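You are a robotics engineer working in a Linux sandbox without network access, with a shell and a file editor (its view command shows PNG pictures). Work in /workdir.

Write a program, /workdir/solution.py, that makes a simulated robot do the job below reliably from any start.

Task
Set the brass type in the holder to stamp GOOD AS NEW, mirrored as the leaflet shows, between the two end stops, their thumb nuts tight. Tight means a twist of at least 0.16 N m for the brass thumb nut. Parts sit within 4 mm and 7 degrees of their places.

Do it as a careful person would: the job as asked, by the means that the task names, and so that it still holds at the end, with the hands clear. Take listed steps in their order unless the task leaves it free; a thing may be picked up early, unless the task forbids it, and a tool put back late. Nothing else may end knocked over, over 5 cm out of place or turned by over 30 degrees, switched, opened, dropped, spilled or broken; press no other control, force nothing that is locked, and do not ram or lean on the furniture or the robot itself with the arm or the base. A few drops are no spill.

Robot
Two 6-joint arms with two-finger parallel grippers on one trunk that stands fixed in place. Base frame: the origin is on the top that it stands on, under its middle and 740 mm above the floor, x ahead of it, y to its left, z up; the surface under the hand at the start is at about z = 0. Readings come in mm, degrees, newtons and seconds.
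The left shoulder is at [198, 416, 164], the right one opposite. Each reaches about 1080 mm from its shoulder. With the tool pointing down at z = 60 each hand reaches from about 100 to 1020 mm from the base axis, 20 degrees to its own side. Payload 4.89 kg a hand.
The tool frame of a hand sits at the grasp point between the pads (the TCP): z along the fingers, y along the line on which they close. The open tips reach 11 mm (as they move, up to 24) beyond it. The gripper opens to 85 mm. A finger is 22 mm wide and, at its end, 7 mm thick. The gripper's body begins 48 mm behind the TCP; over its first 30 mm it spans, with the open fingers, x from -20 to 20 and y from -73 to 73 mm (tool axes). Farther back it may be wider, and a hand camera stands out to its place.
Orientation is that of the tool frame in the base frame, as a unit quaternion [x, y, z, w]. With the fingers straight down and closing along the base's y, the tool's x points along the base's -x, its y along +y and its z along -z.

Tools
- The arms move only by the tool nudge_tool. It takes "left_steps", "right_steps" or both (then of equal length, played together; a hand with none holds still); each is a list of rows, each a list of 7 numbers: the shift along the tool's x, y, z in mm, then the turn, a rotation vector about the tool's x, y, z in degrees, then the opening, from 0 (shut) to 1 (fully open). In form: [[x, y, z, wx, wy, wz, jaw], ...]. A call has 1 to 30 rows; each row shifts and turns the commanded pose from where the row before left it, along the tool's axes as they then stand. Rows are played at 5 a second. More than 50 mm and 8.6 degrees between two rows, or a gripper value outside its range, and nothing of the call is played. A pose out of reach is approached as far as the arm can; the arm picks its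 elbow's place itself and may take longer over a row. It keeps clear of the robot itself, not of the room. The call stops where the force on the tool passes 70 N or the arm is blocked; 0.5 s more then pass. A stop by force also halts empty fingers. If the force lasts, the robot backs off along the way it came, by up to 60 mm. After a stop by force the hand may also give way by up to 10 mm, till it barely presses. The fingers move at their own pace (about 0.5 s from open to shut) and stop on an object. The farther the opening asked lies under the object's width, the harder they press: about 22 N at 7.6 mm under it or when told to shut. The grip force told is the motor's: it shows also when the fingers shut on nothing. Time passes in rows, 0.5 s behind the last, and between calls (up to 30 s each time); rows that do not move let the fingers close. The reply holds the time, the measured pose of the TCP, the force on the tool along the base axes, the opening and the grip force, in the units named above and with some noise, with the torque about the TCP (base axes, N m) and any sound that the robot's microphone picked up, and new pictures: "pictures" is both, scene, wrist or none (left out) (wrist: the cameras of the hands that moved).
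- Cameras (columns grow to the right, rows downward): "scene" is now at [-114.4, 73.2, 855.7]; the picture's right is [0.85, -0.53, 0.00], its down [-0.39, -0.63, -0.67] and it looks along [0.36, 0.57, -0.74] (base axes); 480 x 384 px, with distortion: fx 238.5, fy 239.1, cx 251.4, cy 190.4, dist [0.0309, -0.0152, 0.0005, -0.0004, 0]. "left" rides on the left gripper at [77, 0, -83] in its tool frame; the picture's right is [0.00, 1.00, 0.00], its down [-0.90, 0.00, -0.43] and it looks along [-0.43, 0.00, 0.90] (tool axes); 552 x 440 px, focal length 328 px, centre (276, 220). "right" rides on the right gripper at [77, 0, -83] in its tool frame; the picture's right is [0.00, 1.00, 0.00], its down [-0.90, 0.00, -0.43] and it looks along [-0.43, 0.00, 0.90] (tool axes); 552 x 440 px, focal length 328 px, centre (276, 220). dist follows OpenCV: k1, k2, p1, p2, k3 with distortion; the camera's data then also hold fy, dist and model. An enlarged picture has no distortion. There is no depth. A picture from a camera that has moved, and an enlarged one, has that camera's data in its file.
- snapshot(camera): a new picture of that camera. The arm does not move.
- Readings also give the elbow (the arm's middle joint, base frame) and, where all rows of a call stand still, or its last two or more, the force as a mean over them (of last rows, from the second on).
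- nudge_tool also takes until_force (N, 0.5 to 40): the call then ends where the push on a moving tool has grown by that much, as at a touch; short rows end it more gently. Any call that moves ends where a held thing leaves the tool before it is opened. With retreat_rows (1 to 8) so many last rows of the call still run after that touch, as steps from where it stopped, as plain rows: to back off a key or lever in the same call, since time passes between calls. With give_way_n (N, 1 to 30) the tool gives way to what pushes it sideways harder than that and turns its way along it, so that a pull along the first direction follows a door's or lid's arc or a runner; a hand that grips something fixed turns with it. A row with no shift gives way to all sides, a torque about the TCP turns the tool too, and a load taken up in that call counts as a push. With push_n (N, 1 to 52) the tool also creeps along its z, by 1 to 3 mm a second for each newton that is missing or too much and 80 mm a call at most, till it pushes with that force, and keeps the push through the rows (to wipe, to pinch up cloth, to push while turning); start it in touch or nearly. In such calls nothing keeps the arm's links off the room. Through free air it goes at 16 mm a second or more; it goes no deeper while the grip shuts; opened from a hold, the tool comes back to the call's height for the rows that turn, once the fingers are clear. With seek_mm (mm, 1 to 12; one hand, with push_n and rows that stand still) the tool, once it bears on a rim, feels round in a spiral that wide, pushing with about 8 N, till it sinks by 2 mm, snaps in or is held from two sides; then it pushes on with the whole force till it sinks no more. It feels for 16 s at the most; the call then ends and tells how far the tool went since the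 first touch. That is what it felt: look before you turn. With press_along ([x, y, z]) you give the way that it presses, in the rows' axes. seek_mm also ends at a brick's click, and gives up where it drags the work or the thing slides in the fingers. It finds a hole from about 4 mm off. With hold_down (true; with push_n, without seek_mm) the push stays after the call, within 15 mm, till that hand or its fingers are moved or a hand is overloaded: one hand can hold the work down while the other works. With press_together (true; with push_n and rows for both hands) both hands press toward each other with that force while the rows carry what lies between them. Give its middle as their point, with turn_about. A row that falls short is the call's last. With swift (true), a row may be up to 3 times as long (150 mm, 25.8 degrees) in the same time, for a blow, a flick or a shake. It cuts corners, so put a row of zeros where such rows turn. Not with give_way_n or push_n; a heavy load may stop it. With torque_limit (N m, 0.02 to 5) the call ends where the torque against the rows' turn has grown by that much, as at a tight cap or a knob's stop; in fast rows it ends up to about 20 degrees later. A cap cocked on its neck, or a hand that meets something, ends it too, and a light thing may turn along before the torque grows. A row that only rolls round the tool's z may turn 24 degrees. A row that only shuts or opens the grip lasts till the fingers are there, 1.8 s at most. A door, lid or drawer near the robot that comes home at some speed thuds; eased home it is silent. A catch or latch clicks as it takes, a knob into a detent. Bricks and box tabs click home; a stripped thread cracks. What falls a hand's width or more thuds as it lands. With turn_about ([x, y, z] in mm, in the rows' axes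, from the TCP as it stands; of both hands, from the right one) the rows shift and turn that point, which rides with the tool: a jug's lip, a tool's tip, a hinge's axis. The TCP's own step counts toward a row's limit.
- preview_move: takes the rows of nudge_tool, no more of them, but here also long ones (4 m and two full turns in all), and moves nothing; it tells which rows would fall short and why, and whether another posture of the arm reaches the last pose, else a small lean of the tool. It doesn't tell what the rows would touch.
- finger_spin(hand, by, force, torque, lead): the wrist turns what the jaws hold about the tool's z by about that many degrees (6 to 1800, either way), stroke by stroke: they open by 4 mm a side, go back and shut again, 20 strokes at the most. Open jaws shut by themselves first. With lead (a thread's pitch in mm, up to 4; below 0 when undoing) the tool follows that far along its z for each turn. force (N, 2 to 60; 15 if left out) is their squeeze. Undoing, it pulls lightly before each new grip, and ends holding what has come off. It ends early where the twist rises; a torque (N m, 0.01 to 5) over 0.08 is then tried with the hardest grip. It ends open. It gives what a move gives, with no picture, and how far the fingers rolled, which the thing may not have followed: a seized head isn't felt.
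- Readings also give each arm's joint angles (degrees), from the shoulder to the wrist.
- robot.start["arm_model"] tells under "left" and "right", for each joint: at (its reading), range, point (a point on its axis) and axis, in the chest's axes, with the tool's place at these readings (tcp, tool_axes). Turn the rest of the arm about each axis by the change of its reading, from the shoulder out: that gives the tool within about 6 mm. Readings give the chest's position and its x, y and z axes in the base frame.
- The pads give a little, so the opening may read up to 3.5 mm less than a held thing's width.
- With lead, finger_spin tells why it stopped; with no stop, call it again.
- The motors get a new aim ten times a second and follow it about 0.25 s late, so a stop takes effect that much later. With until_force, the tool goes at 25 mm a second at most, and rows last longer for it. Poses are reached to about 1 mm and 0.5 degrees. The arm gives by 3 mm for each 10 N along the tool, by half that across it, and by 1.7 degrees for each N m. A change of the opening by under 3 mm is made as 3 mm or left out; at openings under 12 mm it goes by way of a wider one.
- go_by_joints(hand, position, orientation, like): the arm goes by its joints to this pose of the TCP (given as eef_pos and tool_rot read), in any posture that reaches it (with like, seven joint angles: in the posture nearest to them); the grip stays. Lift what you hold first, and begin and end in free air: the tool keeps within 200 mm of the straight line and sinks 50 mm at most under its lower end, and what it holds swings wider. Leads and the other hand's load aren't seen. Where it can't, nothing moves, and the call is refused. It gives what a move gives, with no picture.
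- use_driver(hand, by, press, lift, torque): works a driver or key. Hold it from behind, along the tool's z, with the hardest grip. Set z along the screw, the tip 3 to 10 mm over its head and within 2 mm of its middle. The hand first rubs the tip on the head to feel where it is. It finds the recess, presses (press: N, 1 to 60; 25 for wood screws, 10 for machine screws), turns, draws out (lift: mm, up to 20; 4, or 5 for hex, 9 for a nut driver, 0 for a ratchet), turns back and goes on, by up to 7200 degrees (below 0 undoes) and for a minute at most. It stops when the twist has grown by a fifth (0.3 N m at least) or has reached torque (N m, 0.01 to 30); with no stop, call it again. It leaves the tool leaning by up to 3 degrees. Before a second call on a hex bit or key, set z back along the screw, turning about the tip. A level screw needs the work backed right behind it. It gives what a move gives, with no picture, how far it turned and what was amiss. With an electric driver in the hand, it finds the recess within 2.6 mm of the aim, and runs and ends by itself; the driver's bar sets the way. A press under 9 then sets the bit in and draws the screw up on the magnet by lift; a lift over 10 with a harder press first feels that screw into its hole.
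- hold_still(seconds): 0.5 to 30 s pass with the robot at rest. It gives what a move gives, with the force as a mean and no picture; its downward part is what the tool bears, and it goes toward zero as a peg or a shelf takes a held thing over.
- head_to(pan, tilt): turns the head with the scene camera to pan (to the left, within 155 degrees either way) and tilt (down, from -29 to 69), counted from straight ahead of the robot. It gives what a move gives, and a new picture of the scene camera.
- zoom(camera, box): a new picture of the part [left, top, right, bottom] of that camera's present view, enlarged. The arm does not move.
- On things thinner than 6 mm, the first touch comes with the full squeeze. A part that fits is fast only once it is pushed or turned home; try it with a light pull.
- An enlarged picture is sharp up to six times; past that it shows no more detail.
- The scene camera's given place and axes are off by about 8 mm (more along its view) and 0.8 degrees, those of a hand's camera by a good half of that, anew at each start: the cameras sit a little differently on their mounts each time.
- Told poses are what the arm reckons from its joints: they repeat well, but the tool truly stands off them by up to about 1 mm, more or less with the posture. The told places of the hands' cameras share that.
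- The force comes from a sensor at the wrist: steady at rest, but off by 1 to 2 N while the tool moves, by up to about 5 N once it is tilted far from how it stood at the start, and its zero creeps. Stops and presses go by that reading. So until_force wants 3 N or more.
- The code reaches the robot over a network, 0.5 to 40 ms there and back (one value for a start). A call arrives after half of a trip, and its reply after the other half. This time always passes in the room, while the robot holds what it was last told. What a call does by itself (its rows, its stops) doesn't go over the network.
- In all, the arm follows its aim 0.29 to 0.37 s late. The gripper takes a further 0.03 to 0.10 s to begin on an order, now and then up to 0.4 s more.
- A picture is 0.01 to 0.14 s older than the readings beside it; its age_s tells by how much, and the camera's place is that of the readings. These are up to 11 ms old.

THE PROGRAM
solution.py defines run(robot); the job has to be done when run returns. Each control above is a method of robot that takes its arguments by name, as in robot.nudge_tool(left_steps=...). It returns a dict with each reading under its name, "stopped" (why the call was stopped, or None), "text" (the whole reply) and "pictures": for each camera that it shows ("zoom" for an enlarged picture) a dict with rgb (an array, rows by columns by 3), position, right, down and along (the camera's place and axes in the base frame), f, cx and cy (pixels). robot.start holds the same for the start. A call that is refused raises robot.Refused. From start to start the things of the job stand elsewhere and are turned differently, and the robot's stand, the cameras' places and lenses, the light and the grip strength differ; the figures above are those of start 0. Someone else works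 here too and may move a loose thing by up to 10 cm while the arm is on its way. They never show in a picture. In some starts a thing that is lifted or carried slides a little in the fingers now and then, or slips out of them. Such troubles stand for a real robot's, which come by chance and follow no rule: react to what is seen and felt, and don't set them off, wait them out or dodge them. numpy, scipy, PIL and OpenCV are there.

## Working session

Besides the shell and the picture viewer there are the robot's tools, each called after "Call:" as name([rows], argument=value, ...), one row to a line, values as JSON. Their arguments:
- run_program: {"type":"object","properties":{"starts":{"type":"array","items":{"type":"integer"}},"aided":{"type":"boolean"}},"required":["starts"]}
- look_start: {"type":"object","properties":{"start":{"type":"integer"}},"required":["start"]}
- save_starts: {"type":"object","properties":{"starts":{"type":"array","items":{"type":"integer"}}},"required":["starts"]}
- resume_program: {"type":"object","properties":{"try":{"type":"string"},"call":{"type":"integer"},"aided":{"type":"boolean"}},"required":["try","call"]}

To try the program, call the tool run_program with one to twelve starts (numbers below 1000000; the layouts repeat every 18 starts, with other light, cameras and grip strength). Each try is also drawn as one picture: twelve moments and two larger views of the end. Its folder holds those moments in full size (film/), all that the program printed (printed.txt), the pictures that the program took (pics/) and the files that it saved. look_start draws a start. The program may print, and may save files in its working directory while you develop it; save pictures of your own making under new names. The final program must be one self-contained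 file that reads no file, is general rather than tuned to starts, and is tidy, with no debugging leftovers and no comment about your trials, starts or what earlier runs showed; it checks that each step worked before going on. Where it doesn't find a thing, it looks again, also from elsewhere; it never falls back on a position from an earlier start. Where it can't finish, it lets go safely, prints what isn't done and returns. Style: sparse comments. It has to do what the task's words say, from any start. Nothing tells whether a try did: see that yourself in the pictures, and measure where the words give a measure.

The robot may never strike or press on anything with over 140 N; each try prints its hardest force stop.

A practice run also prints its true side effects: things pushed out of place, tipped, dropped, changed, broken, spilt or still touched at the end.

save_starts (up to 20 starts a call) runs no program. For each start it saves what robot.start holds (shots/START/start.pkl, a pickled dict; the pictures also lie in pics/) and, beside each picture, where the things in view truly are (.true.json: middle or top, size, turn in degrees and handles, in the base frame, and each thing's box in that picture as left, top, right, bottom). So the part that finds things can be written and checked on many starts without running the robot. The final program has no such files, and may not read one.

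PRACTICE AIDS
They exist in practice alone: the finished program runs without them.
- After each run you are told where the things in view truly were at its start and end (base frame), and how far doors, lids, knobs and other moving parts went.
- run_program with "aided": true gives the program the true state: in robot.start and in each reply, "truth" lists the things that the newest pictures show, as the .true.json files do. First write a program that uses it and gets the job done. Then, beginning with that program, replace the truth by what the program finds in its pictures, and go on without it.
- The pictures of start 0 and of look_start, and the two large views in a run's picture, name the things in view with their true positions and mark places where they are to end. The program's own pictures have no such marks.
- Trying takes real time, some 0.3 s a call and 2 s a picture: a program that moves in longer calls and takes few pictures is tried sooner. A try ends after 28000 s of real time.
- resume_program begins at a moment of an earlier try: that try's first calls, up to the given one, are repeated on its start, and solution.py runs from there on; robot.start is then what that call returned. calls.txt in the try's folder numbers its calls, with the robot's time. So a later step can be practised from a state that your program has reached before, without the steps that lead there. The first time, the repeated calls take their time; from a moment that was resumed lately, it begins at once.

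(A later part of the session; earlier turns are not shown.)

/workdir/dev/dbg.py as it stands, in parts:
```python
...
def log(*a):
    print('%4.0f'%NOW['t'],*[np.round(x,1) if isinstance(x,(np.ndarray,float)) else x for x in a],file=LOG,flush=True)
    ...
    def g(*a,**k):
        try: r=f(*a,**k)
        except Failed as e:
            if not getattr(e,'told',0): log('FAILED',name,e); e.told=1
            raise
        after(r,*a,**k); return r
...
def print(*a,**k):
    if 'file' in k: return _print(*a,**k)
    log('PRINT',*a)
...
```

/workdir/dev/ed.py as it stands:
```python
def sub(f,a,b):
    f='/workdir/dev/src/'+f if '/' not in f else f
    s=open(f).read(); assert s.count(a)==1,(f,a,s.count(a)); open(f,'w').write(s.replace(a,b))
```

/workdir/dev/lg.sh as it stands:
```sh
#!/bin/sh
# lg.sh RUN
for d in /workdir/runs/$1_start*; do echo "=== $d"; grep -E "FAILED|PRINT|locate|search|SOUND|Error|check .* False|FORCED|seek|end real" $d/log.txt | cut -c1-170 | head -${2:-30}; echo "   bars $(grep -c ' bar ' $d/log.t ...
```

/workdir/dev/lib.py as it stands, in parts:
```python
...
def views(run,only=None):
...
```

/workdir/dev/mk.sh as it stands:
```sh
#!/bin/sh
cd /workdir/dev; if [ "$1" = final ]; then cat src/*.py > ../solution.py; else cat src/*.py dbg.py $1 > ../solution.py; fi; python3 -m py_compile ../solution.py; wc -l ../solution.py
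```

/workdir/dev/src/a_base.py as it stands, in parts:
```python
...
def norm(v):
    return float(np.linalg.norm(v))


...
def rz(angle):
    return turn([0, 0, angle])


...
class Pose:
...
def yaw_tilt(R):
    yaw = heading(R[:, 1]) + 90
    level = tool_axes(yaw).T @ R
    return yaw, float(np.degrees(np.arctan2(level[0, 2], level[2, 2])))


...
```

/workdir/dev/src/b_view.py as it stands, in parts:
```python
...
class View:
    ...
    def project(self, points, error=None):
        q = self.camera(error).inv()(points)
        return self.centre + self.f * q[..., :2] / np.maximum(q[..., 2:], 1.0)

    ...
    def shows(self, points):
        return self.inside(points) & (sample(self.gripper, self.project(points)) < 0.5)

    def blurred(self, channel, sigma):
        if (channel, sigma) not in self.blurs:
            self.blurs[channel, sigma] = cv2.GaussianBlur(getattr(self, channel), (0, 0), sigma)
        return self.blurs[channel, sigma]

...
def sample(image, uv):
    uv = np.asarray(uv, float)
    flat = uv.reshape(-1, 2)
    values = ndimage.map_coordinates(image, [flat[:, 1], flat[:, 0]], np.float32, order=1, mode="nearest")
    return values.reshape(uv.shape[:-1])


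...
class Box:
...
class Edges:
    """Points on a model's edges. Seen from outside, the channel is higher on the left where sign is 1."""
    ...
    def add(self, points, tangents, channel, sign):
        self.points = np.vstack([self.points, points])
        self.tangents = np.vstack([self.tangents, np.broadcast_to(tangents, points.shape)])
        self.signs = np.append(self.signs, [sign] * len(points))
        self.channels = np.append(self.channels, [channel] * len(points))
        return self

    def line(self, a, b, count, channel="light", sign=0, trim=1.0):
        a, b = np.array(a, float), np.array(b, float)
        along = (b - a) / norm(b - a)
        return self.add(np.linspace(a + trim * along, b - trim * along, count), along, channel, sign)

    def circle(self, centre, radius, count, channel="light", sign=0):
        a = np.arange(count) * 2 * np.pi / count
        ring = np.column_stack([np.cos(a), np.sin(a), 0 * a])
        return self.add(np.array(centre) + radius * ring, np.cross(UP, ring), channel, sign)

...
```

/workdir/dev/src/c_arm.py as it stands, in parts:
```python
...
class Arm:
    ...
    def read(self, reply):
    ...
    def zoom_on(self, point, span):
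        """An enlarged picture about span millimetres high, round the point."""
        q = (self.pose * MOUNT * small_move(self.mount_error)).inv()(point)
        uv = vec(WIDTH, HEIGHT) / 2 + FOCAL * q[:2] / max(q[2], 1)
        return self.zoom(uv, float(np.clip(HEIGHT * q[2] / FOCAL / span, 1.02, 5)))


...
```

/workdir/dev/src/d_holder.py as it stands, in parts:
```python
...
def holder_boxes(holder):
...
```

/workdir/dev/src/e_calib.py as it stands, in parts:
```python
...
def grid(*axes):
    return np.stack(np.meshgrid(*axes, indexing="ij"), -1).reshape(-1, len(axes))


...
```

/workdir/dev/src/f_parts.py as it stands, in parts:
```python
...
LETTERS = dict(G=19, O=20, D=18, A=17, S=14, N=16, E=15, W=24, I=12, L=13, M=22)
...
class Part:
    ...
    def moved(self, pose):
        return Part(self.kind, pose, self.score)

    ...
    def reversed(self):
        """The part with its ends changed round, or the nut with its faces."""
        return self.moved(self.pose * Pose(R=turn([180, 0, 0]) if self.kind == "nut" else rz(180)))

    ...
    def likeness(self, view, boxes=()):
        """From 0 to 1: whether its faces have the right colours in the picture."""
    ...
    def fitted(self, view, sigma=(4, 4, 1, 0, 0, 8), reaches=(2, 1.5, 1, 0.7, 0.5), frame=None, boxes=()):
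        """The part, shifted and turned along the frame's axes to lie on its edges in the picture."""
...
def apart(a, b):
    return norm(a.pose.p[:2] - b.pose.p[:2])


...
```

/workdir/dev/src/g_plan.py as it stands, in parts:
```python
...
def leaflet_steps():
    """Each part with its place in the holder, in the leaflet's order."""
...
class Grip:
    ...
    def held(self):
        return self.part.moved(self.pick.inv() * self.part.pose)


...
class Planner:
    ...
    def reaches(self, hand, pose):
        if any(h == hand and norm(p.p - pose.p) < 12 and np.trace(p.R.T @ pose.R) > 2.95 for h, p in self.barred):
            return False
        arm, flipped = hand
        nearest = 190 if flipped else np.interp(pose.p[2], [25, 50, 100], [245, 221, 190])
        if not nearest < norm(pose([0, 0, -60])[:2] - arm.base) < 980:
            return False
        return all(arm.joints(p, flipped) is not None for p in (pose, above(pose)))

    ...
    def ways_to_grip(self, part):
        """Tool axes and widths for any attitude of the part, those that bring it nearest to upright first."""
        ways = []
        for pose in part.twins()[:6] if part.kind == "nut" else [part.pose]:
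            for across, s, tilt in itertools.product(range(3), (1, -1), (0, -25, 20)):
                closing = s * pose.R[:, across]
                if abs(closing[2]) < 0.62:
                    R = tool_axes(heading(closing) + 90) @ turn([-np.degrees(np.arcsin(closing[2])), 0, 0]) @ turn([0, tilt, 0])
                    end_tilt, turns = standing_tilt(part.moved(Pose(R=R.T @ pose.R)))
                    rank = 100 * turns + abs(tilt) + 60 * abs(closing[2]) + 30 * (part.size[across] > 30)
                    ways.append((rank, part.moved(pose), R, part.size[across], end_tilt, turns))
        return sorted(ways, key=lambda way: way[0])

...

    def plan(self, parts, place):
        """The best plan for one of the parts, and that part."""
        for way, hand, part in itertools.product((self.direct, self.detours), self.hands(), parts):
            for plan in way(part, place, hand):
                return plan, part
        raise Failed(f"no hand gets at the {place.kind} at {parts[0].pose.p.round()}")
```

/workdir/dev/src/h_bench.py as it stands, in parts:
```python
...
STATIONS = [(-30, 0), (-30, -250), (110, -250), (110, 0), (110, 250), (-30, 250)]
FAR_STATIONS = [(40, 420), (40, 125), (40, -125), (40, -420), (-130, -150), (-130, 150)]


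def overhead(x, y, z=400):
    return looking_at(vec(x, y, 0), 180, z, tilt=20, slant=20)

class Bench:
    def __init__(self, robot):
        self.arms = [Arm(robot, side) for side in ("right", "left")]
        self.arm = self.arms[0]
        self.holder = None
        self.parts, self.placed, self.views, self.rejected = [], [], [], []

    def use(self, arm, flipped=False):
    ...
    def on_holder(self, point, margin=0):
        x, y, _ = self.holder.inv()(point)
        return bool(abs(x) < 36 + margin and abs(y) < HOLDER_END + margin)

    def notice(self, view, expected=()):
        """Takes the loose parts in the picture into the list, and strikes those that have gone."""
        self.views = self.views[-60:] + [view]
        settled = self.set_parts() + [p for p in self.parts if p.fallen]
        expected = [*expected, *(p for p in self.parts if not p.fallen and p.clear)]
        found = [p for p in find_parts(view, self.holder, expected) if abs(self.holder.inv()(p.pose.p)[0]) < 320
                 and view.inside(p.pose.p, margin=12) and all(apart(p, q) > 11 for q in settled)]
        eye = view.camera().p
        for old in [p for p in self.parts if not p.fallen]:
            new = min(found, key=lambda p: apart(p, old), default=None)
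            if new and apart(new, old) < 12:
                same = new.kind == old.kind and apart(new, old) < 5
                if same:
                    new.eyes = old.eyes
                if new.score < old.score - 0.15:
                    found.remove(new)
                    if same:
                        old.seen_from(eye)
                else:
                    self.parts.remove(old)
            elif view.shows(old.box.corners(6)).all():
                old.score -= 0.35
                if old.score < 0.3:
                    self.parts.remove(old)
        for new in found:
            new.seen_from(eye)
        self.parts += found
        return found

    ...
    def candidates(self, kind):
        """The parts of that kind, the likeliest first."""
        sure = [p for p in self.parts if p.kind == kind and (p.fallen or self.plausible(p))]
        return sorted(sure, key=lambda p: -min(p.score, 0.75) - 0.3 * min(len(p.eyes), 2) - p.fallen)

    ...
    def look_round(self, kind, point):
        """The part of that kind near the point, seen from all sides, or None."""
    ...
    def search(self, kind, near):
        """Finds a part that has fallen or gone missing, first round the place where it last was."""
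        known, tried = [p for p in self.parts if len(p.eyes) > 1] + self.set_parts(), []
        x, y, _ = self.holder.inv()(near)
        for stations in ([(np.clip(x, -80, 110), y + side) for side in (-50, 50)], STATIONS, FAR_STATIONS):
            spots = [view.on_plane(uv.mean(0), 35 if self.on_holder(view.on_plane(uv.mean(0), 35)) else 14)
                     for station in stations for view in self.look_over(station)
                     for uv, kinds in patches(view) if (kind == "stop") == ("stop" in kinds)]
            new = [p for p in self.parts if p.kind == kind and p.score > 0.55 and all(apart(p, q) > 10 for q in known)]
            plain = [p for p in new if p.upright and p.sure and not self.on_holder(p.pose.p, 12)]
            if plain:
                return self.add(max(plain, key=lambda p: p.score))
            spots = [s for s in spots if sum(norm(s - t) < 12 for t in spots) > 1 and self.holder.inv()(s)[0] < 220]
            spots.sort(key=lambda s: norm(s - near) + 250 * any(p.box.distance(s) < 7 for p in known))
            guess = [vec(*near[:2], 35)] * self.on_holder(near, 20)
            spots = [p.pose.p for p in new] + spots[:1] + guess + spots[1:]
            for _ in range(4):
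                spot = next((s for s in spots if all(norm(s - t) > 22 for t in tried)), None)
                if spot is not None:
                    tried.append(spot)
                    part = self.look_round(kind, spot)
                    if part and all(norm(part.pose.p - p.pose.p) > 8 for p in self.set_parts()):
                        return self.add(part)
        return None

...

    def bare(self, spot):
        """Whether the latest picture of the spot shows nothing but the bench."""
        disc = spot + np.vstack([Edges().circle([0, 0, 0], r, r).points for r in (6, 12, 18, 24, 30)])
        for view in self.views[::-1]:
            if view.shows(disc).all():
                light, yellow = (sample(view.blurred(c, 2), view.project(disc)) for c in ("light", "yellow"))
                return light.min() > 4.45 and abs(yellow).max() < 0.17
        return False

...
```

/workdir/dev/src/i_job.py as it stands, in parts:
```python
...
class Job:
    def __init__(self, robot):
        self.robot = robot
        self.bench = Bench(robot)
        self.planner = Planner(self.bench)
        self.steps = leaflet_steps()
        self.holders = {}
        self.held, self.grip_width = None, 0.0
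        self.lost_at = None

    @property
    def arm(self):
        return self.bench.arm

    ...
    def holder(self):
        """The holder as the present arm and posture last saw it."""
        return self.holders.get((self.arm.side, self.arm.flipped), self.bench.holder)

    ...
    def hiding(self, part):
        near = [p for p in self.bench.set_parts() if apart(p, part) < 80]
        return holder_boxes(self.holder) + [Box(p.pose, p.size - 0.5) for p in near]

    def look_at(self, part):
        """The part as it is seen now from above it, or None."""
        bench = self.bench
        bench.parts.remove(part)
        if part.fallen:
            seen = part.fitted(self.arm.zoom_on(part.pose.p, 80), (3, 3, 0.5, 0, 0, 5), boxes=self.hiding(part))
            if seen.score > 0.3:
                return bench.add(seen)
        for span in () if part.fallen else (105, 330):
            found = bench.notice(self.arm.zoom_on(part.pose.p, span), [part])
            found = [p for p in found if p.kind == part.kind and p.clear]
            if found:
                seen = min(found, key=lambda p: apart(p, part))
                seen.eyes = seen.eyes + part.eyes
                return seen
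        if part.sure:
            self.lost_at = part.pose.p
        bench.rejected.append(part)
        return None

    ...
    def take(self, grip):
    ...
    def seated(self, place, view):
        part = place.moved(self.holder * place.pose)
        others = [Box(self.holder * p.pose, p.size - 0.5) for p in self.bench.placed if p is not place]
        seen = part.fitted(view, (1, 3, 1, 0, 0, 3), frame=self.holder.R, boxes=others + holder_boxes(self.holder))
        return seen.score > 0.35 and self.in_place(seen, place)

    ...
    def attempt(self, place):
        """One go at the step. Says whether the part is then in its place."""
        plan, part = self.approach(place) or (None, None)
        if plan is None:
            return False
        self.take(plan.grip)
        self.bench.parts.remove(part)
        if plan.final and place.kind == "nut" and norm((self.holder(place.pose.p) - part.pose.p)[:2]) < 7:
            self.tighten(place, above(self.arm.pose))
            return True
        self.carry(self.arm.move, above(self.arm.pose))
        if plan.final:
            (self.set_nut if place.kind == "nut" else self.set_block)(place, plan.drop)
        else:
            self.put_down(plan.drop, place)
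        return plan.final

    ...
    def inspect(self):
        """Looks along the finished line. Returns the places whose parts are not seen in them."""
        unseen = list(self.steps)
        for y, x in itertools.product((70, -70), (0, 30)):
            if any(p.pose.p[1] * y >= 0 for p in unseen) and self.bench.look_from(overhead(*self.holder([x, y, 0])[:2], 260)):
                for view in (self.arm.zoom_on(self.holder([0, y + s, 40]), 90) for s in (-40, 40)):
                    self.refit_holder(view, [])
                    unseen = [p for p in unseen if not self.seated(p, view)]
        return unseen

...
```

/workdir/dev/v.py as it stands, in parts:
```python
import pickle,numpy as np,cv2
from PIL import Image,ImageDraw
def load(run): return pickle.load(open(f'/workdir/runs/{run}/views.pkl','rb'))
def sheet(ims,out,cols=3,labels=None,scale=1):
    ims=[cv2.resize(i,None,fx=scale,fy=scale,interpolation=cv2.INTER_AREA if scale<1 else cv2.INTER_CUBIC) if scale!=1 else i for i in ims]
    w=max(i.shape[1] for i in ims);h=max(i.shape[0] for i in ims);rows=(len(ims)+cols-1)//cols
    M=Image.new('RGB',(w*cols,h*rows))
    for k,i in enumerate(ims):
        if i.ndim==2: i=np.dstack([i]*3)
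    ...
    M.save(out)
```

View /workdir/dev/m1.png

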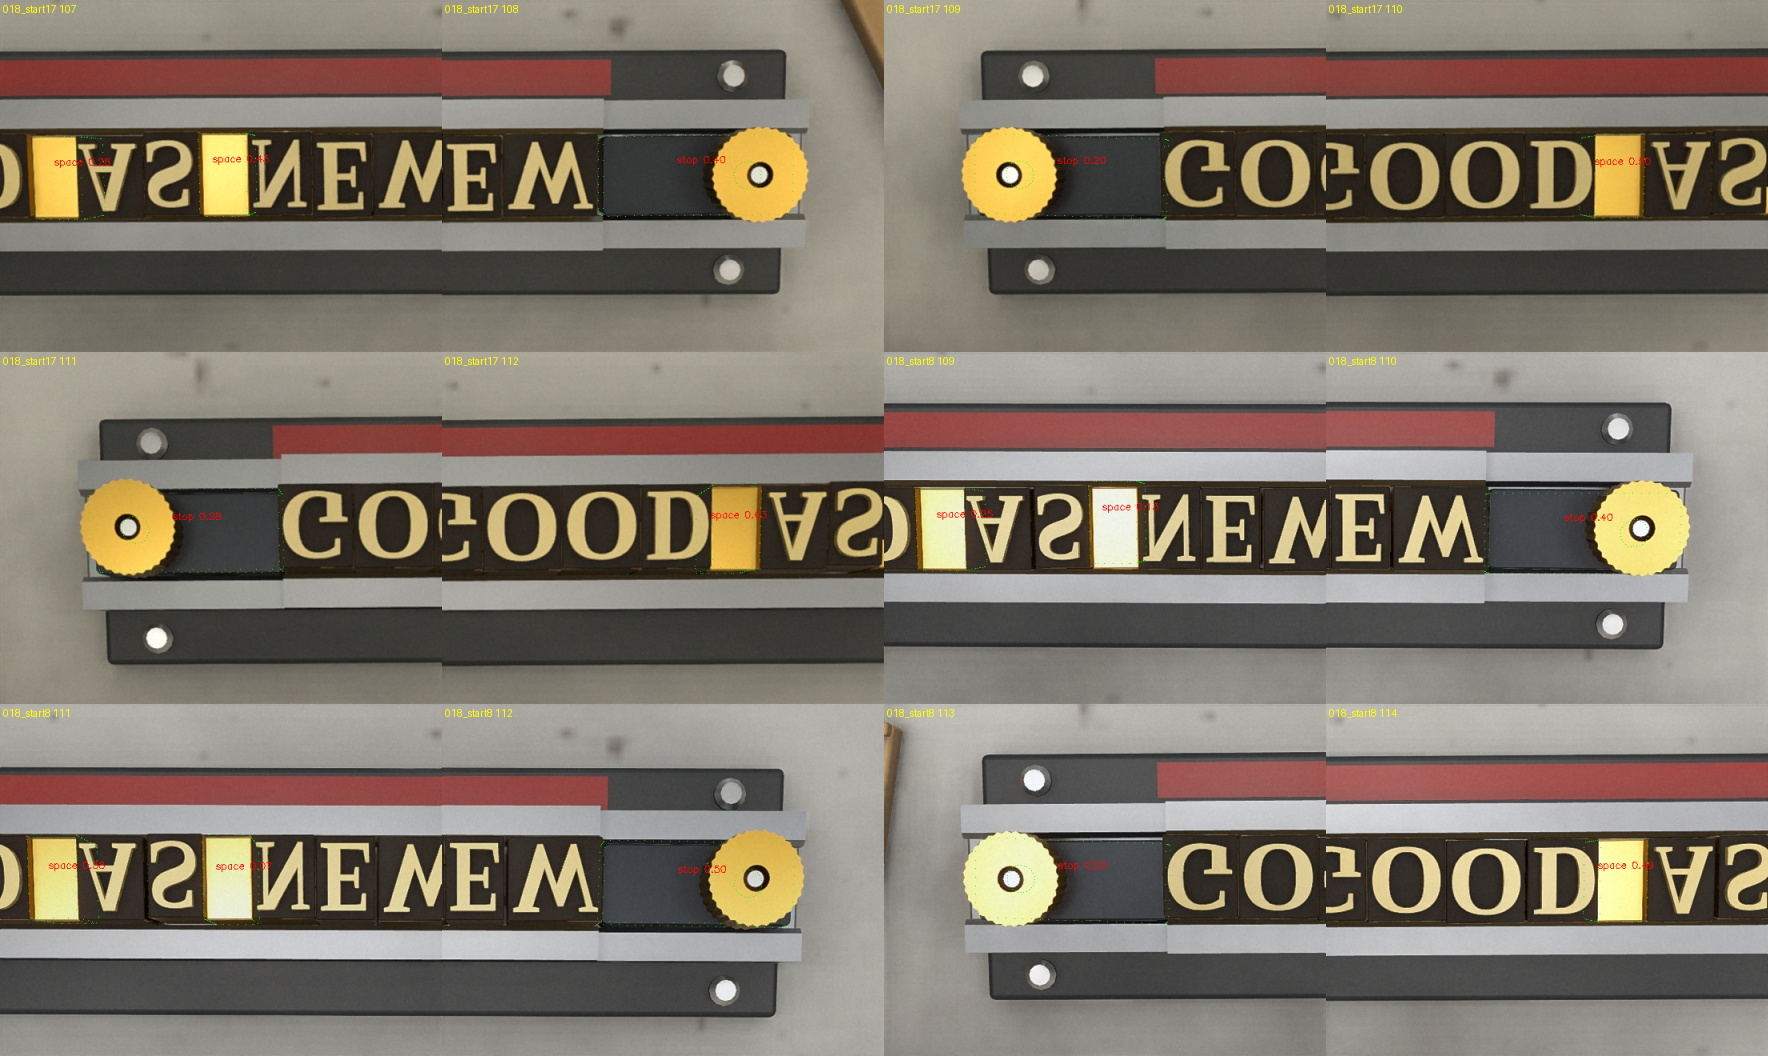

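```bash
cd /workdir/dev; cat ed.py; python3 - <<'E'
from ed import sub
sub('h_bench.py','''FAR_STATIONS = [(40, 420), (40, 125), (40, -125), (40, -420), (-130, -150), (-130, 150)]
''','''FAR_STATIONS = [(40, 420), (40, 125), (40, -125), (40, -420), (-130, -150), (-130, 150)]
SPOTS = np.array(sorted(grid(np.r_[-130:-79:25, -60:61:30, 80:156:25], np.r_[-400:401:25], [0]),
                        key=lambda spot: norm(spot - [40, 0, 0])))
DISC = np.vstack([Edges().circle([0, 0, 0], r, r).points for r in (6, 12, 18, 24, 30)])
''')
sub('h_bench.py','''        self.parts, self.placed, self.views, self.rejected = [], [], [], []
''','''        self.parts, self.placed, self.rejected = [], [], []
        self.empty = np.zeros(len(SPOTS), bool)
''')
sub('h_bench.py','''        self.views = self.views[-60:] + [view]
''','''        self.chart(view)
''')
s=open('src/h_bench.py').read()
i=s.index('    def bare(self, spot):')
s=s[:i]+'''    def chart(self, view):
        """Notes at which spots the picture shows nothing but the bench."""
        discs = self.holder(SPOTS[:, None] + DISC)
        shown = view.shows(discs).all(1)
        light, yellow = (sample(view.blurred(c, 2), view.project(discs[shown])) for c in ("light", "yellow"))
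        self.empty[shown] = (light.min(1) > 4.45) & (abs(yellow).max(1) < 0.17)

    def bare(self, spot):
        return self.empty[np.linalg.norm(self.holder(SPOTS) - spot, axis=1).argmin()]

    def free_spots(self):
        for spot in self.holder(SPOTS[self.empty]):
            crowded = any(norm(p.pose.p[:2] - spot[:2]) < 38 + p.size.max() / 2 for p in self.parts)
            if not crowded and not self.on_holder(spot, 42):
                yield spot
'''
open('src/h_bench.py','w').write(s)
sub('h_bench.py','''p.kind == kind and p.score > 0.55 and all(apart(p, q) > 10 for q in known)]''','''p.kind == kind and (p.score > 0.55 or p.face_up)
                   and all(apart(p, q) > 10 for q in known)]''')
sub('g_plan.py','''        nearest = 190 if flipped else np.interp(pose.p[2], [25, 50, 100], [245, 221, 190])
        if not nearest < norm(pose([0, 0, -60])[:2] - arm.base) < 980:
            return False
''','''        wrist, other_base = pose([0, 0, -200])[:2], arm.base * [1, -1]
        nearest = 190 if flipped else np.interp(pose.p[2], [25, 50, 100], [245, 221, 190])
        if not nearest < norm(wrist - arm.base) < 980 or norm(wrist - other_base) < 155:
            return False
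''')
sub('g_plan.py','(1, -1), (0, -25, 20))','(1, -1), (0, -25, 20, 35))')
sub('i_job.py','''        others = [Box(self.holder * p.pose, p.size - 0.5) for p in self.bench.placed if p is not place]
        seen = part.fitted(view, (1, 3, 1, 0, 0, 3), frame=self.holder.R, boxes=others + holder_boxes(self.holder))
''','''        boxes = [Box(self.holder * p.pose, p.size - 0.5) for p in self.bench.placed if p is not place]
        boxes += holder_boxes(self.holder)
        if place.kind in ("stop", "space") and place in self.bench.placed:
            return part.likeness(view, boxes) > 0.6  # its neighbours hide its edges
        seen = part.fitted(view, (1, 3, 1, 0, 0, 3), frame=self.holder.R, boxes=boxes)
''')
E
cat > t21.py <<'E'
from lib import *
import sys,time
for run in sys.argv[1:]:
    V=views(run,['inspect']); steps=leaflet_steps(); best={}
    for v in V:
        H=v.holder
        for i,place in enumerate(steps):
            if place.kind not in('stop','space'): continue
            part=place.moved(H*place.pose)
            others=[Box(H*p.pose,p.size-0.5) for p in steps if p is not place]+holder_boxes(H)
            best.setdefault(i,[]).append('%.2f'%part.likeness(v,others))
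    print(run,*['%s:%s'%(steps[i].kind,','.join(b)) for i,b in sorted(best.items())])
class R: pass
r=R(); r.start=pickle.load(open('/workdir/shots/9/start.pkl','rb'))
job=Job(r); b=job.bench; b.holder=Pose([309,150,0]); b.empty[:]=True
b.placed=job.steps[:7]
for k,x,y,a in (('W',242.6,454.8,-157),('A',197.3,464.9,9),('N',205.9,411.4,9),('I',312.7,428.7,-170)): b.parts.append(Part(k,Pose([x,y,19.5],rz(a)),1))
for p,place in ((b.parts[1],job.steps[7]),(b.parts[2],job.steps[10]),(b.parts[0],job.steps[12])):
    for i in range(3):
        t=time.time(); pl,_=job.planner.plan([p],place); g=pl.grip
        print(p.kind,pl.arm.side,pl.flipped,g.pick.p.round(1),np.round(yaw_tilt(g.pick.R)),g.width,g.opening,'held',g.held.pose.p.round(1),'->',pl.drop.p.round(1),np.round(yaw_tilt(pl.drop.R)),pl.final,round(time.time()-t,1),flush=True)
        job.planner.barred.append(((pl.arm,pl.flipped),g.pick))
v=views('018_start8',[10])[0]; b.holder=v.holder; b.chart(v); print(b.empty.sum()); v=views('018_start8',['take'])[0]; b.chart(v)
E
timeout 250 python3 t21.py 018_start17 018_start8 018_start25 018_start19 018_start14
```

```text
def sub(f,a,b):
    f='/workdir/dev/src/'+f if '/' not in f else f
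    s=open(f).read(); assert s.count(a)==1,(f,a,s.count(a)); open(f,'w').write(s.replace(a,b))
018_start17 stop:0.00,0.00,1.00,0.00,1.00,0.00 space:0.99,0.00,0.00,1.00,0.00,1.00 space:1.00,0.00,0.00,0.00,0.00,0.00 stop:0.00,1.00,0.00,0.00,0.00,0.00
018_start8 stop:0.00,0.00,0.00,0.00,1.00,0.00,1.00,0.00 space:0.49,0.00,0.48,0.00,0.00,1.00,0.00,1.00 space:0.26,0.00,0.08,0.00,0.00,0.00,0.00,0.00 stop:0.00,1.00,0.00,1.00,0.00,0.00,0.00,0.00
018_start25 stop:0.00,0.00,1.00,0.00,1.00,0.00 space:0.99,0.00,0.00,1.00,0.00,1.00 space:1.00,0.00,0.00,0.00,0.00,0.00 stop:0.00,1.00,0.00,0.00,0.00,0.00
018_start19 stop:0.00,0.00,1.00,0.00,1.00,0.00 space:0.94,0.00,0.00,1.00,0.00,1.00 space:0.95,0.00,0.00,0.00,0.00,0.00 stop:0.00,1.00,0.00,0.00,0.00,0.00
018_start14 stop:0.00,0.00,1.00,0.00,1.00,0.00 space:0.89,0.00,0.00,1.00,0.00,1.00 space:1.00,0.00,0.00,0.00,0.00,0.00 stop:0.00,1.00,0.00,0.00,0.00,0.00
A right False [199.  453.9  43.3] [-81. -25.] 21.0 27.0 held [ 0.   0.  26.3] -> [389.  138.9  35.3] [270. -25.] False 0.1
A right False [199.7 450.   41. ] [99. 35.] 21.0 27.0 held [ 0.  -0.  26.3] -> [389.  165.1  33. ] [270.  35.] False 0.1
A left False [208.8 466.7  44.4] [  9. -25.] 17.0 29.0 held [ 0.   0.  27.4] -> [389.  138.4  36.4] [270. -25.] False 0.2
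N right False [207.3 402.5  44.2] [99. 20.] 21.0 33.0 held [ 0.   0.  26.3] -> [389.  159.   36.2] [270.  20.] False 0.1
N right False [216.1 413.   45. ] [189.  20.] 16.0 22.0 held [ 1.   0.  27.5] -> [389.  160.3  37. ] [270.  20.] False 0.2
N right False [207.6 400.4  43.3] [-81. -25.] 21.0 33.0 held [ 0.   0.  26.3] -> [389.  138.9  35.3] [270. -25.] False 0.1
W right False [242.8 454.3  44.3] [113.   0.] 21.0 33.0 held [ 0.5  0.  24.8] -> [309.  232.1  58.3] [270.   0.] True 0.0
W right False [242.8 454.3  44.3] [-67.   0.] 21.0 33.0 held [-0.5 -0.  24.8] -> [309.  232.1  58.3] [90.  0.] True 0.0
W right False [242.6 454.8  46.6] [23.  0.] 24.0 36.0 held [ 0.   0.  27.1] -> [389.  150.   38.6] [270.   0.] False 0.1
351
```

```bash
cd /workdir; sed -n '/== step 6space/,/== step 10N/p' runs/018_start31/log.txt | grep -vE "holder v|held|lower|check" | cut -c1-150 | head -60; grep -E "DETOUR| bar " runs/018_start31/log.txt | head -12 | cut -c1-150
```

```text
 401 == step 6space
 401 plan right  (354.0,259.8,36.3|138,0.0) 33.0 -> (259.5,95.6,58.3|-90,0.0) 
 406 look v60 space(349.2,264.1,9.3|48 h19 s0.83) -> space(350.0,263.3,9.0|48 h19 s0.86)
 406 plan right  (354.8,259.0,36.3|138,0.0) 33.0 -> (259.5,95.6,58.3|-90,0.0) 
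 411 took v61 20.7 [ 6.8 -0.  26.4] s0.88 [ 0.1 -0.1 -0.3]
 429 released (259.2,97.5,57.8|270,1.8)
 431 == step 7A
 431 plan right  (196.4,403.0,44.3|-82,0.0) 33.0 -> (259.5,107.8,58.3|-90,0.0) 
 431 bar right (196.4,403.0,44.3|-82,0.0)
 431 plan right  (196.4,403.0,44.3|98,0.0) 33.0 -> (259.5,107.8,58.3|90,0.0) 
 431 bar right (196.4,403.0,44.3|98,0.0)
 431 plan right  (196.9,399.1,47.3|8,-0.0) 29.0 -> (414.5,100.7,38.9|270,-0.0) DETOUR
 437 look v64 A(196.9,399.1,19.8|8 h23 s0.70) -> A(196.6,398.8,19.8|6 h23 s0.98)
 437 plan right  (196.6,398.8,47.3|6,0.0) 29.0 -> (414.5,100.7,38.9|270,-0.0) DETOUR
 443 took v65 17.2 [-0.1 -0.  27.8] s0.84 [ 0.2 -0.2  0.1]
 455 released (414.3,100.5,39.6|-90,-0.1)
 457 plan right  (418.3,100.6,36.3|180,0.0) 33.0 -> (259.5,107.8,58.3|-90,0.0) 
 462 look v67 A(414.3,100.6,11.5|-90 h23 s1.00) -> A(414.9,100.3,11.5|-90 h23 s0.97)
 462 plan right  (418.9,100.3,36.3|180,0.0) 33.0 -> (259.5,107.8,58.3|-90,0.0) 
 467 took v68 20.7 [ 4.2 -0.  25.2] s0.84 [0.  0.2 0. ]
 483 released (259.2,108.2,59.5|-90,-0.5)
 485 == step 8S
 485 plan right  (333.4,-185.9,44.3|260,0.0) 33.0 -> (259.5,124.9,58.3|-90,0.0) 
 488 look v71 S(332.4,-191.3,20.1|-10 h23 s0.66) -> S(331.0,-193.0,19.9|-10 h23 s0.95)
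 488 plan right  (331.9,-187.6,44.3|260,0.0) 33.0 -> (259.5,124.9,58.3|-90,0.0) 
 493 took v72 20.7 [ 5.2 -0.  24.2] s0.83 [-0.  -0.   0.2]
 509 released (258.8,124.4,58.4|-90,0.2)
 511 == step 9space
 511 plan left  (210.9,-278.4,36.3|50,0.0) 33.0 -> (259.5,139.1,58.3|90,0.0) 
 518 parked right
 528 bar left (210.9,-278.4,36.3|50,0.0)
 528 plan left  (202.5,-288.4,36.3|230,0.0) 33.0 -> (259.5,139.1,58.3|90,0.0) 
 528 bar left (202.5,-288.4,36.3|230,0.0)
 528 plan left  (210.9,-278.4,36.3|230,0.0) 33.0 -> (259.5,139.1,58.3|-90,0.0) 
 528 bar left (210.9,-278.4,36.3|230,0.0)
 528 plan left  (202.5,-288.4,36.3|50,0.0) 33.0 -> (259.5,139.1,58.3|-90,0.0) 
 528 bar left (202.5,-288.4,36.3|50,0.0)
 528 plan left  (206.7,-283.4,37.2|-40,-0.0) 24.0 -> (339.5,100.6,37.0|270,0.0) DETOUR
 530 bar left (206.7,-283.4,37.2|-40,-0.0)
 530 plan left  (206.7,-283.4,37.2|140,-0.0) 24.0 -> (339.5,100.6,37.0|270,-0.0) DETOUR
 530 bar left (206.7,-283.4,37.2|140,-0.0)
 530 plan left  (211.6,-277.6,30.6|230,20.0) 33.0 -> (339.5,108.2,30.4|270,20.0) DETOUR
 537 look v75 space(206.7,-283.4,9.6|-220 h19 s0.83) -> space(211.8,-279.8,10.6|-220 h21 s0.69)
 537 plan left  (221.4,-288.0,32.9|-40,-25.0) 24.0 -> (364.5,78.3,22.1|90,65.0) DETOUR
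 537 plan left  (221.4,-288.0,32.9|-40,-25.0) 24.0 -> (364.5,78.3,22.1|90,65.0) DETOUR
 554 look v77 space(211.8,-279.8,10.6|-220 h21 s0.69) -> None
 576 parked left
 622 parked right
 645 parked left
 658 parked right
 692 parked left
 702 locate v86-88 [ 210.3 -281.8   10.5] space(209.9,-280.8,20.0|-220 h19 s0.78) tilt 179
 702 locate v86-88 [ 210.3 -281.8   10.5] nut(209.8,-280.2,20.3|-127 h23 s0.37) tilt 89
 702 search space [ 211.8 -279.8   10.6] -> space(209.9,-280.8,20.0|-220 h19 s1.00)
 702 plan right  (214.6,-274.8,40.9|230,20.0) 33.0 -> (339.5,107.9,30.5|270,19.2) DETOUR
 711 look v89 space(209.9,-280.8,20.0|-220 h19 s1.00) -> space(209.7,-280.6,19.4|-220 h19 s0.88)
 711 plan right  (214.5,-274.6,40.3|230,20.0) 33.0 -> (339.5,107.9,30.5|270,19.2) DETOUR
 716 took v90 20.7 [-0.1 -0.  22.8] s0.91 [ 0.2  0.  -0.2]
 730 released (339.7,107.8,30.9|270,19.5)
 732 plan right  (339.7,106.8,36.3|270,0.0) 33.0 -> (259.5,139.1,58.3|-90,0.0) 
 431 bar right (196.4,403.0,44.3|-82,0.0)
 431 bar right (196.4,403.0,44.3|98,0.0)
 431 plan right  (196.9,399.1,47.3|8,-0.0) 29.0 -> (414.5,100.7,38.9|270,-0.0) DETOUR
 437 plan right  (196.6,398.8,47.3|6,0.0) 29.0 -> (414.5,100.7,38.9|270,-0.0) DETOUR
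 528 bar left (210.9,-278.4,36.3|50,0.0)
 528 bar left (202.5,-288.4,36.3|230,0.0)
 528 bar left (210.9,-278.4,36.3|230,0.0)
 528 bar left (202.5,-288.4,36.3|50,0.0)
 528 plan left  (206.7,-283.4,37.2|-40,-0.0) 24.0 -> (339.5,100.6,37.0|270,0.0) DETOUR
 530 bar left (206.7,-283.4,37.2|-40,-0.0)
 530 plan left  (206.7,-283.4,37.2|140,-0.0) 24.0 -> (339.5,100.6,37.0|270,-0.0) DETOUR
 530 bar left (206.7,-283.4,37.2|140,-0.0)
```

```bash
cd /workdir/dev; python3 - <<'E'
from ed import sub
sub('g_plan.py','''        wrist, other_base = pose([0, 0, -200])[:2], arm.base * [1, -1]
''','')
sub('g_plan.py','''        if not nearest < norm(wrist - arm.base) < 980 or norm(wrist - other_base) < 155:
''','''        if not nearest < norm(pose([0, 0, -200])[:2] - arm.base) < 980:
''')
sub('i_job.py','''        if place.kind in ("stop", "space") and place in self.bench.placed:
            return part.likeness(view, boxes) > 0.6  # its neighbours hide its edges
''','')
sub('i_job.py','''        """Looks along the finished line. Returns the places whose parts are not seen in them."""
        unseen = list(self.steps)
''','''        """Looks along the finished line. Returns the letters and nuts that are not seen in their places."""
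        unseen = [p for p in self.steps if p.kind in LETTERS or p.kind == "nut"]
''')
s=open('src/i_job.py').read()
a=s.index('    def look_at(self, part):'); b=s.index('    def plan(self, parts, place):')
s=s[:a]+'''    def glance(self, part):
        """The part as it is seen now from above it, or None."""
        bench = self.bench
        if part.fallen:
            seen = part.fitted(self.arm.zoom_on(part.pose.p, 80), (3, 3, 0.5, 0, 0, 5), boxes=self.hiding(part))
            return bench.add(seen) if seen.score > 0.3 else None
        for span in (105, 330):
            found = bench.notice(self.arm.zoom_on(part.pose.p, span), [part])
            found = [p for p in found if p.kind == part.kind and p.clear]
            if found:
                seen = min(found, key=lambda p: apart(p, part))
                seen.eyes = seen.eyes + part.eyes
                return seen
        return None

    def look_at(self, part):
        """The part as it lies now, or None. Where there is doubt, it is looked at from all sides."""
        bench = self.bench
        bench.parts.remove(part)
        seen = self.glance(part)
        if seen:
            agrees = seen.face_up or (apart(seen, part) < 4 and abs(seen.height - part.height) < 1)
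            doubt = part is self.missed or not agrees
        else:
            doubt = part.sure
        located = doubt and bench.look_round(part.kind, (seen or part).pose.p)
        if located:
            return bench.add(located)
        if not seen:
            bench.rejected.append(part)
            self.lost_at = part.pose.p if part.sure else None
        return seen

'''+s[b:]
open('src/i_job.py','w').write(s)
sub('i_job.py','''        self.lost_at = None

    @property
    def arm''','''        self.lost_at = self.missed = None

    @property
    def arm''')
sub('i_job.py','''        self.take(plan.grip)
        self.bench.parts.remove(part)
''','''        self.missed = part
        self.take(plan.grip)
        self.bench.parts.remove(part)
''')
E
cat > x5.py <<'E'

_do2=Job.do_step
def do2(self,place):
    if place is self.steps[1]:
        b=self.bench; nuts=b.candidates('nut')
        for n in nuts[1:]: b.parts.remove(n)
        b.add(nuts[0].reversed()); log('FORCED nut flip')
    return _do2(self,place)
Job.do_step=do2
E
./mk.sh x5.py
```

```text
2113 ../solution.py
```

Call:
run_program(starts=[45,21,49,36])

```text
start 45: the program ran to its end; ended at 1263 s after 754 calls; force stops 0; side effects: none; picture: runs/022_start45/film.png
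truly, at the start (base frame, mm): letter o type middle [254.0, -122.0, 20.0], turned 5.0 degrees; letter d type middle [313.0, -87.0, 20.0], turned -90.0 degrees; blank type space middle [236.0, 311.0, 10.0], turned 1.0 degrees; letter s type middle [367.0, -141.0, 20.0], turned -90.0 degrees; blank type space middle [373.0, 156.0, 10.0], turned -31.0 degrees; letter e type middle [313.0, -141.0, 20.0], turned -90.0 degrees; black end stop middle [452.0, 75.0, 6.0], turned -76.0 degrees; black end stop middle [434.0, 251.0, 6.0], turned 77.0 degrees; brass thumb nut middle [396.0, 70.0, 6.0], turned -66.0 degrees; brass thumb nut middle [436.0, 160.0, 6.0], turned -118.0 degrees; brown leather sample middle [339.0, 787.0, 19.0], turned -90.0 degrees; black leather sample middle [322.0, 705.0, 19.0], turned -90.0 degrees; grey leather sample middle [175.0, 787.0, 19.0], turned -90.0 degrees; sample board middle [254.0, 705.0, 8.0], turned -90.0 degrees; letter l type middle [421.0, -86.0, 20.0], turned -90.0 degrees; leaflet middle [597.0, 131.0, 133.0], turned -89.0 degrees
truly, at the end (base frame, mm): letter g type middle [309.0, 64.0, 34.0], turned -90.0 degrees; letter o type middle [309.0, 104.0, 34.0], turned 90.0 degrees; letter o type middle [309.0, 84.0, 34.0], turned 90.0 degrees; letter d type middle [310.0, 123.0, 34.0], turned -90.0 degrees; blank type space middle [309.0, 181.0, 32.0], turned 89.0 degrees; letter a type middle [310.0, 153.0, 34.0], turned -90.0 degrees; letter s type middle [309.0, 168.0, 34.0], turned -90.0 degrees; blank type space middle [309.0, 138.0, 32.0], turned -90.0 degrees; letter n type middle [309.0, 196.0, 34.0], turned -90.0 degrees; letter e type middle [309.0, 211.0, 34.0], turned -90.0 degrees; letter w type middle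 [310.0, 231.0, 34.0], turned -90.0 degrees; black end stop middle [310.0, 270.0, 28.0], turned 90.0 degrees; black end stop middle [309.0, 29.0, 28.0], turned -90.0 degrees; brass thumb nut middle [309.0, 17.0, 38.0], turned -84.0 degrees; brass thumb nut middle [309.0, 283.0, 38.0], turned -73.0 degrees; letter l type middle [421.0, -86.0, 20.0], turned -90.0 degrees

start 21: the program ran to its end; ended at 1006 s after 627 calls; force stops 0; side effects: none; picture: runs/022_start21/film.png
truly, at the start (base frame, mm): letter g type middle [255.0, 364.0, 20.0], turned -76.0 degrees; letter o type middle [147.0, -181.0, 20.0], turned -95.0 degrees; letter o type middle [303.0, 420.0, 20.0], turned -99.0 degrees; letter d type middle [206.0, -132.0, 20.0], turned -95.0 degrees; blank type space middle [462.0, 65.0, 10.0], turned -164.0 degrees; letter s type middle [255.0, -190.0, 20.0], turned -95.0 degrees; blank type space middle [164.0, 112.0, 10.0], turned -31.0 degrees; letter n type middle [205.0, 390.0, 20.0], turned -179.0 degrees; letter e type middle [201.0, -185.0, 20.0], turned -95.0 degrees; letter w type middle [250.0, 429.0, 20.0], turned -99.0 degrees; black end stop middle [416.0, -4.0, 6.0], turned -111.0 degrees; black end stop middle [379.0, 224.0, 6.0], turned 75.0 degrees; brass thumb nut middle [398.0, 77.0, 6.0], turned -88.0 degrees; brass thumb nut middle [360.0, 136.0, 6.0], turned -117.0 degrees; leaflet middle [585.0, 121.0, 133.0], turned -90.0 degrees; letter i type middle [294.0, 367.0, 20.0], turned -99.0 degrees
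truly, at the end (base frame, mm): letter g type middle [259.0, 14.0, 34.0], turned -90.0 degrees; letter o type middle [259.0, 34.0, 34.0], turned -90.0 degrees; letter o type middle [259.0, 54.0, 34.0], turned -90.0 degrees; letter d type middle [259.0, 73.0, 34.0], turned -90.0 degrees; blank type space middle [259.0, 88.0, 32.0], turned -90.0 degrees; letter a type middle [259.0, 103.0, 34.0], turned -90.0 degrees; letter s type middle [259.0, 119.0, 34.0], turned -91.0 degrees; blank type space middle [259.0, 132.0, 32.0], turned 89.0 degrees; letter n type middle [259.0, 146.0, 34.0], turned -91.0 degrees; letter e type middle [259.0, 161.0, 34.0], turned -90.0 degrees; letter w type middle [259.0, 181.0, 34.0], turned -90.0 degrees; black end stop middle [259.0, -20.0, 28.0], turned -90.0 degrees; black end stop middle [259.0, 220.0, 28.0], turned 90.0 degrees; brass thumb nut middle [259.0, -33.0, 38.0], turned -179.0 degrees; brass thumb nut middle [259.0, 233.0, 38.0], turned -56.0 degrees; letter l type middle [313.0, -141.0, 20.0], turned -95.0 degrees

start 49: the program ran to its end; ended at 2505 s after 1327 calls; force stops 0; side effects: none; picture: runs/022_start49/film.png
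truly, at the start (base frame, mm): letter g type middle [268.0, 343.0, 20.0], turned -1.0 degrees; letter o type middle [224.0, -176.0, 20.0], turned -99.0 degrees; letter o type middle [303.0, 394.0, 20.0], turned 29.0 degrees; letter d type middle [287.0, -131.0, 20.0], turned -99.0 degrees; blank type space middle [350.0, 264.0, 10.0], turned 138.0 degrees; letter a type middle [197.0, 399.0, 20.0], turned -84.0 degrees; letter s type middle [331.0, -193.0, 20.0], turned -99.0 degrees; blank type space middle [210.0, -281.0, 20.0], turned 50.0 degrees; letter n type middle [221.0, 342.0, 20.0], turned -93.0 degrees; letter e type middle [278.0, -184.0, 20.0], turned -99.0 degrees; letter w type middle [251.0, 405.0, 20.0], turned -84.0 degrees; black end stop middle [341.0, 8.0, 6.0], turned 176.0 degrees; black end stop middle [422.0, 172.0, 6.0], turned -176.0 degrees; brass thumb nut middle [331.0, 171.0, 6.0], turned -68.0 degrees; brass thumb nut middle [369.0, 91.0, 6.0], turned -8.0 degrees; leaflet middle [576.0, 69.0, 133.0], turned -88.0 degrees
truly, at the end (base frame, mm): letter g type middle [259.0, 15.0, 34.0], turned -90.0 degrees; letter o type middle [259.0, 55.0, 34.0], turned -90.0 degrees; letter o type middle [259.0, 35.0, 34.0], turned 90.0 degrees; letter d type middle [259.0, 74.0, 34.0], turned -90.0 degrees; blank type space middle [259.0, 89.0, 32.0], turned -89.0 degrees; letter a type middle [259.0, 103.0, 34.0], turned -90.0 degrees; letter s type middle [259.0, 119.0, 34.0], turned -90.0 degrees; blank type space middle [259.0, 132.0, 32.0], turned 90.0 degrees; letter n type middle [259.0, 146.0, 34.0], turned -90.0 degrees; letter e type middle [259.0, 161.0, 34.0], turned -90.0 degrees; letter w type middle [259.0, 181.0, 34.0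], turned -90.0 degrees; black end stop middle [260.0, -21.0, 28.0], turned -90.0 degrees; black end stop middle [259.0, 221.0, 27.0], turned 89.0 degrees; brass thumb nut middle [259.0, 233.0, 38.0], turned 174.0 degrees; brass thumb nut middle [259.0, -33.0, 38.0], turned 71.0 degrees; letter m type middle [233.0, -122.0, 20.0], turned -99.0 degrees

start 36: the program ran to its end; ended at 378 s after 163 calls; force stops 0; side effects: none; picture: runs/022_start36/film.png
truly, at the start (base frame, mm): letter g type middle [169.0, 789.0, 20.0], turned -104.0 degrees; letter o type middle [246.0, 329.0, 20.0], turned -95.0 degrees; letter o type middle [210.0, 873.0, 20.0], turned -77.0 degrees; letter d type middle [314.0, 387.0, 20.0], turned 144.0 degrees; blank type space middle [163.0, 686.0, 10.0], turned 113.0 degrees; letter a type middle [105.0, 848.0, 20.0], turned -77.0 degrees; letter s type middle [354.0, 319.0, 20.0], turned -95.0 degrees; blank type space middle [331.0, 664.0, 10.0], turned 149.0 degrees; letter n type middle [118.0, 796.0, 20.0], turned -77.0 degrees; letter e type middle [300.0, 324.0, 20.0], turned -95.0 degrees; letter w type middle [158.0, 861.0, 20.0], turned -77.0 degrees; black end stop middle [361.0, 748.0, 6.0], turned 92.0 degrees; brass thumb nut middle [367.0, 538.0, 6.0], turned -95.0 degrees; brass thumb nut middle [347.0, 619.0, 6.0], turned 45.0 degrees; leaflet middle [583.0, -40.0, 133.0], turned -90.0 degrees; black rubber heel tip middle [409.0, 121.0, 5.0], turned -90.0 degrees
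truly, at the end (base frame, mm): letter g type middle [169.0, 789.0, 20.0], turned -104.0 degrees; letter o type middle [246.0, 329.0, 20.0], turned -95.0 degrees; letter o type middle [210.0, 873.0, 20.0], turned -77.0 degrees; letter d type middle [314.0, 387.0, 20.0], turned 144.0 degrees; blank type space middle [163.0, 686.0, 10.0], turned 113.0 degrees; letter a type middle [105.0, 848.0, 20.0], turned -77.0 degrees; letter s type middle [354.0, 319.0, 20.0], turned -95.0 degrees; blank type space middle [331.0, 664.0, 10.0], turned 149.0 degrees; letter n type middle [118.0, 796.0, 20.0], turned -77.0 degrees; letter e type middle [300.0, 324.0, 20.0], turned -95.0 degrees; letter w type middle [158.0, 861.0, 20.0], turned -77.0 degrees; black end stop middle [259.0, 480.0, 28.0], turned -90.0 degrees; black end stop middle [361.0, 748.0, 6.0], turned 92.0 degrees; brass thumb nut middle [367.0, 538.0, 6.0], turned -95.0 degrees; brass thumb nut middle [347.0, 620.0, 6.0], turned 45.0 degrees; leaflet middle [501.0, 677.0, 133.0], turned -91.0 degrees
```

```bash
cd /workdir/dev; ./lg.sh 022 30
```

```text
=== /workdir/runs/022_start21
  96 FORCED nut flip
 146 FAILED take the grip on the nut is wrong
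 146 PRINT the grip on the nut is wrong
 165 locate v47-50 [368.4   0.4  11.5] nut(358.0,12.0,5.9|18 h11 s0.97) tilt 1
 165 locate v47-50 [368.4   0.4  11.5] space(357.8,10.8,6.7|-212 h20 s0.26) tilt 76
 431 FAILED take the O has been moved
 431 PRINT the O has been moved
 493 locate v67-70 [245.5 377.2  19.9] O(246.0,377.2,20.4|-192 h23 s0.84) tilt 0
 493 locate v67-70 [245.5 377.2  19.9] space(245.5,377.6,10.7|-15 h22 s0.27) tilt 53
 493 locate v67-70 [245.5 377.2  19.9] nut(246.4,375.7,5.6|-141 h25 s0.31) tilt 58
1006 end real 875.1 122
   bars 8 detours 14
=== /workdir/runs/022_start36
 108 FORCED nut flip
 128 PRINT there is no free spot for the nut
 128 PRINT there is no free spot for the nut
 128 PRINT there is no free spot for the nut
 128 PRINT there is no free spot for the nut
 128 PRINT there is no free spot for the nut
 128 PRINT there is no free spot for the nut
 128 PRINT there is no free spot for the nut
 128 PRINT there is no free spot for the nut
 128 PRINT there is no free spot for the nut
 128 PRINT there is no free spot for the nut
 128 PRINT there is no free spot for the nut
 128 PRINT there is no free spot for the nut
 128 PRINT there is no free spot for the nut
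 128 PRINT there is no free spot for the nut
 128 PRINT the nut could not be set; not set: nut, G, O, O, D, space, A, S, space, N, E, W, stop, nut
 128 PRINT there is no free spot for the nut
 128 PRINT there is no free spot for the nut
 128 PRINT there is no free spot for the nut
 378 end real 587.6 43
   bars 104 detours 4
=== /workdir/runs/022_start45
 102 FORCED nut flip
 195 seek [308.5  15.8  59.7]
 195 PRINT the nut does not take the thread this way up
1263 end real 1034.1 132
   bars 13 detours 27
=== /workdir/runs/022_start49
  96 FORCED nut flip
 185 PRINT the nut does not take the thread this way up
 241 PRINT the nut slipped out of the fingers
 249 search nut [155.3  72.8  75.6] -> nut(368.8,90.4,5.7|78 h11 s1.00)
 632 PRINT the S slipped out of the fingers
 668 locate v105-108 [ 332.3 -192.4   19.6] S(331.2,-193.5,20.7|-10 h23 s0.80) tilt 0
 668 locate v105-108 [ 332.3 -192.4   19.6] space(330.9,-193.4,16.9|-195 h19 s0.34) tilt 179
 668 locate v105-108 [ 332.3 -192.4   19.6] nut(331.4,-194.6,10.0|-119 h25 s0.20) tilt 60
 668 search S [ 331.5 -193.4   68.8] -> S(331.2,-193.5,20.7|-10 h23 s1.00)
 831 locate v115-117 [ 211.4 -280.2   10.7] space(209.7,-280.8,20.8|-41 h20 s0.78) tilt 2
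 831 locate v115-117 [ 211.4 -280.2   10.7] nut(209.5,-280.3,21.1|-129 h23 s0.34) tilt 89
 921 locate v119-121 [ 209.7 -278.8   10.7] space(209.8,-280.7,20.8|-40 h19 s0.76) tilt 1
 921 locate v119-121 [ 209.7 -278.8   10.7] nut(210.4,-280.8,21.3|53 h24 s0.35) tilt 88
1064 PRINT the stop slipped out of the fingers
1071 search stop [423.1 172.4  67.4] -> stop(421.6,162.6,5.3|-113 h11 s1.00)
1220 locate v211-214 [261.1 139.6  35. ] nut(252.9,133.3,28.4|-180 h23 s0.02) tilt 90
1246 locate v215-218 [260.  100.7  35. ] nut(252.7,90.5,28.8|-183 h24 s0.02) tilt 89
1272 locate v219-222 [259.  186.1  35. ] nut(264.4,169.3,32.3|-188 h24 s0.02) tilt 86
1300 locate v223-226 [144.5  71.3  14. ] nut(141.9,70.0,12.1|-99 h23 s0.71) tilt 90
1300 locate v223-226 [144.5  71.3  14. ] space(142.0,69.6,11.3|-188 h26 s0.38) tilt 74
1300 search nut [260.  100.7   0. ] -> nut(141.9,70.0,12.1|-99 h23 s1.00)
1663 PRINT the nut does not get tight
1710 PRINT the nut slipped out of the fingers
1747 locate v247-250 [365.2  11.   14. ] nut(360.8,2.0,12.1|-17 h23 s0.94) tilt 90
1747 locate v247-250 [365.2  11.   14. ] space(360.6,1.0,12.3|-110 h25 s0.36) tilt 102
1747 search nut [366.5  75.   77.3] -> nut(360.8,2.0,12.1|-17 h23 s1.00)
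1791 PRINT the nut slipped out of the fingers
1801 search nut [339.4 100.7  75.6] -> nut(388.5,182.0,5.8|-258 h11 s1.00)
1878 PRINT the nut does not get tight
2197 PRINT the nut does not get tight
   bars 10 detours 36
```

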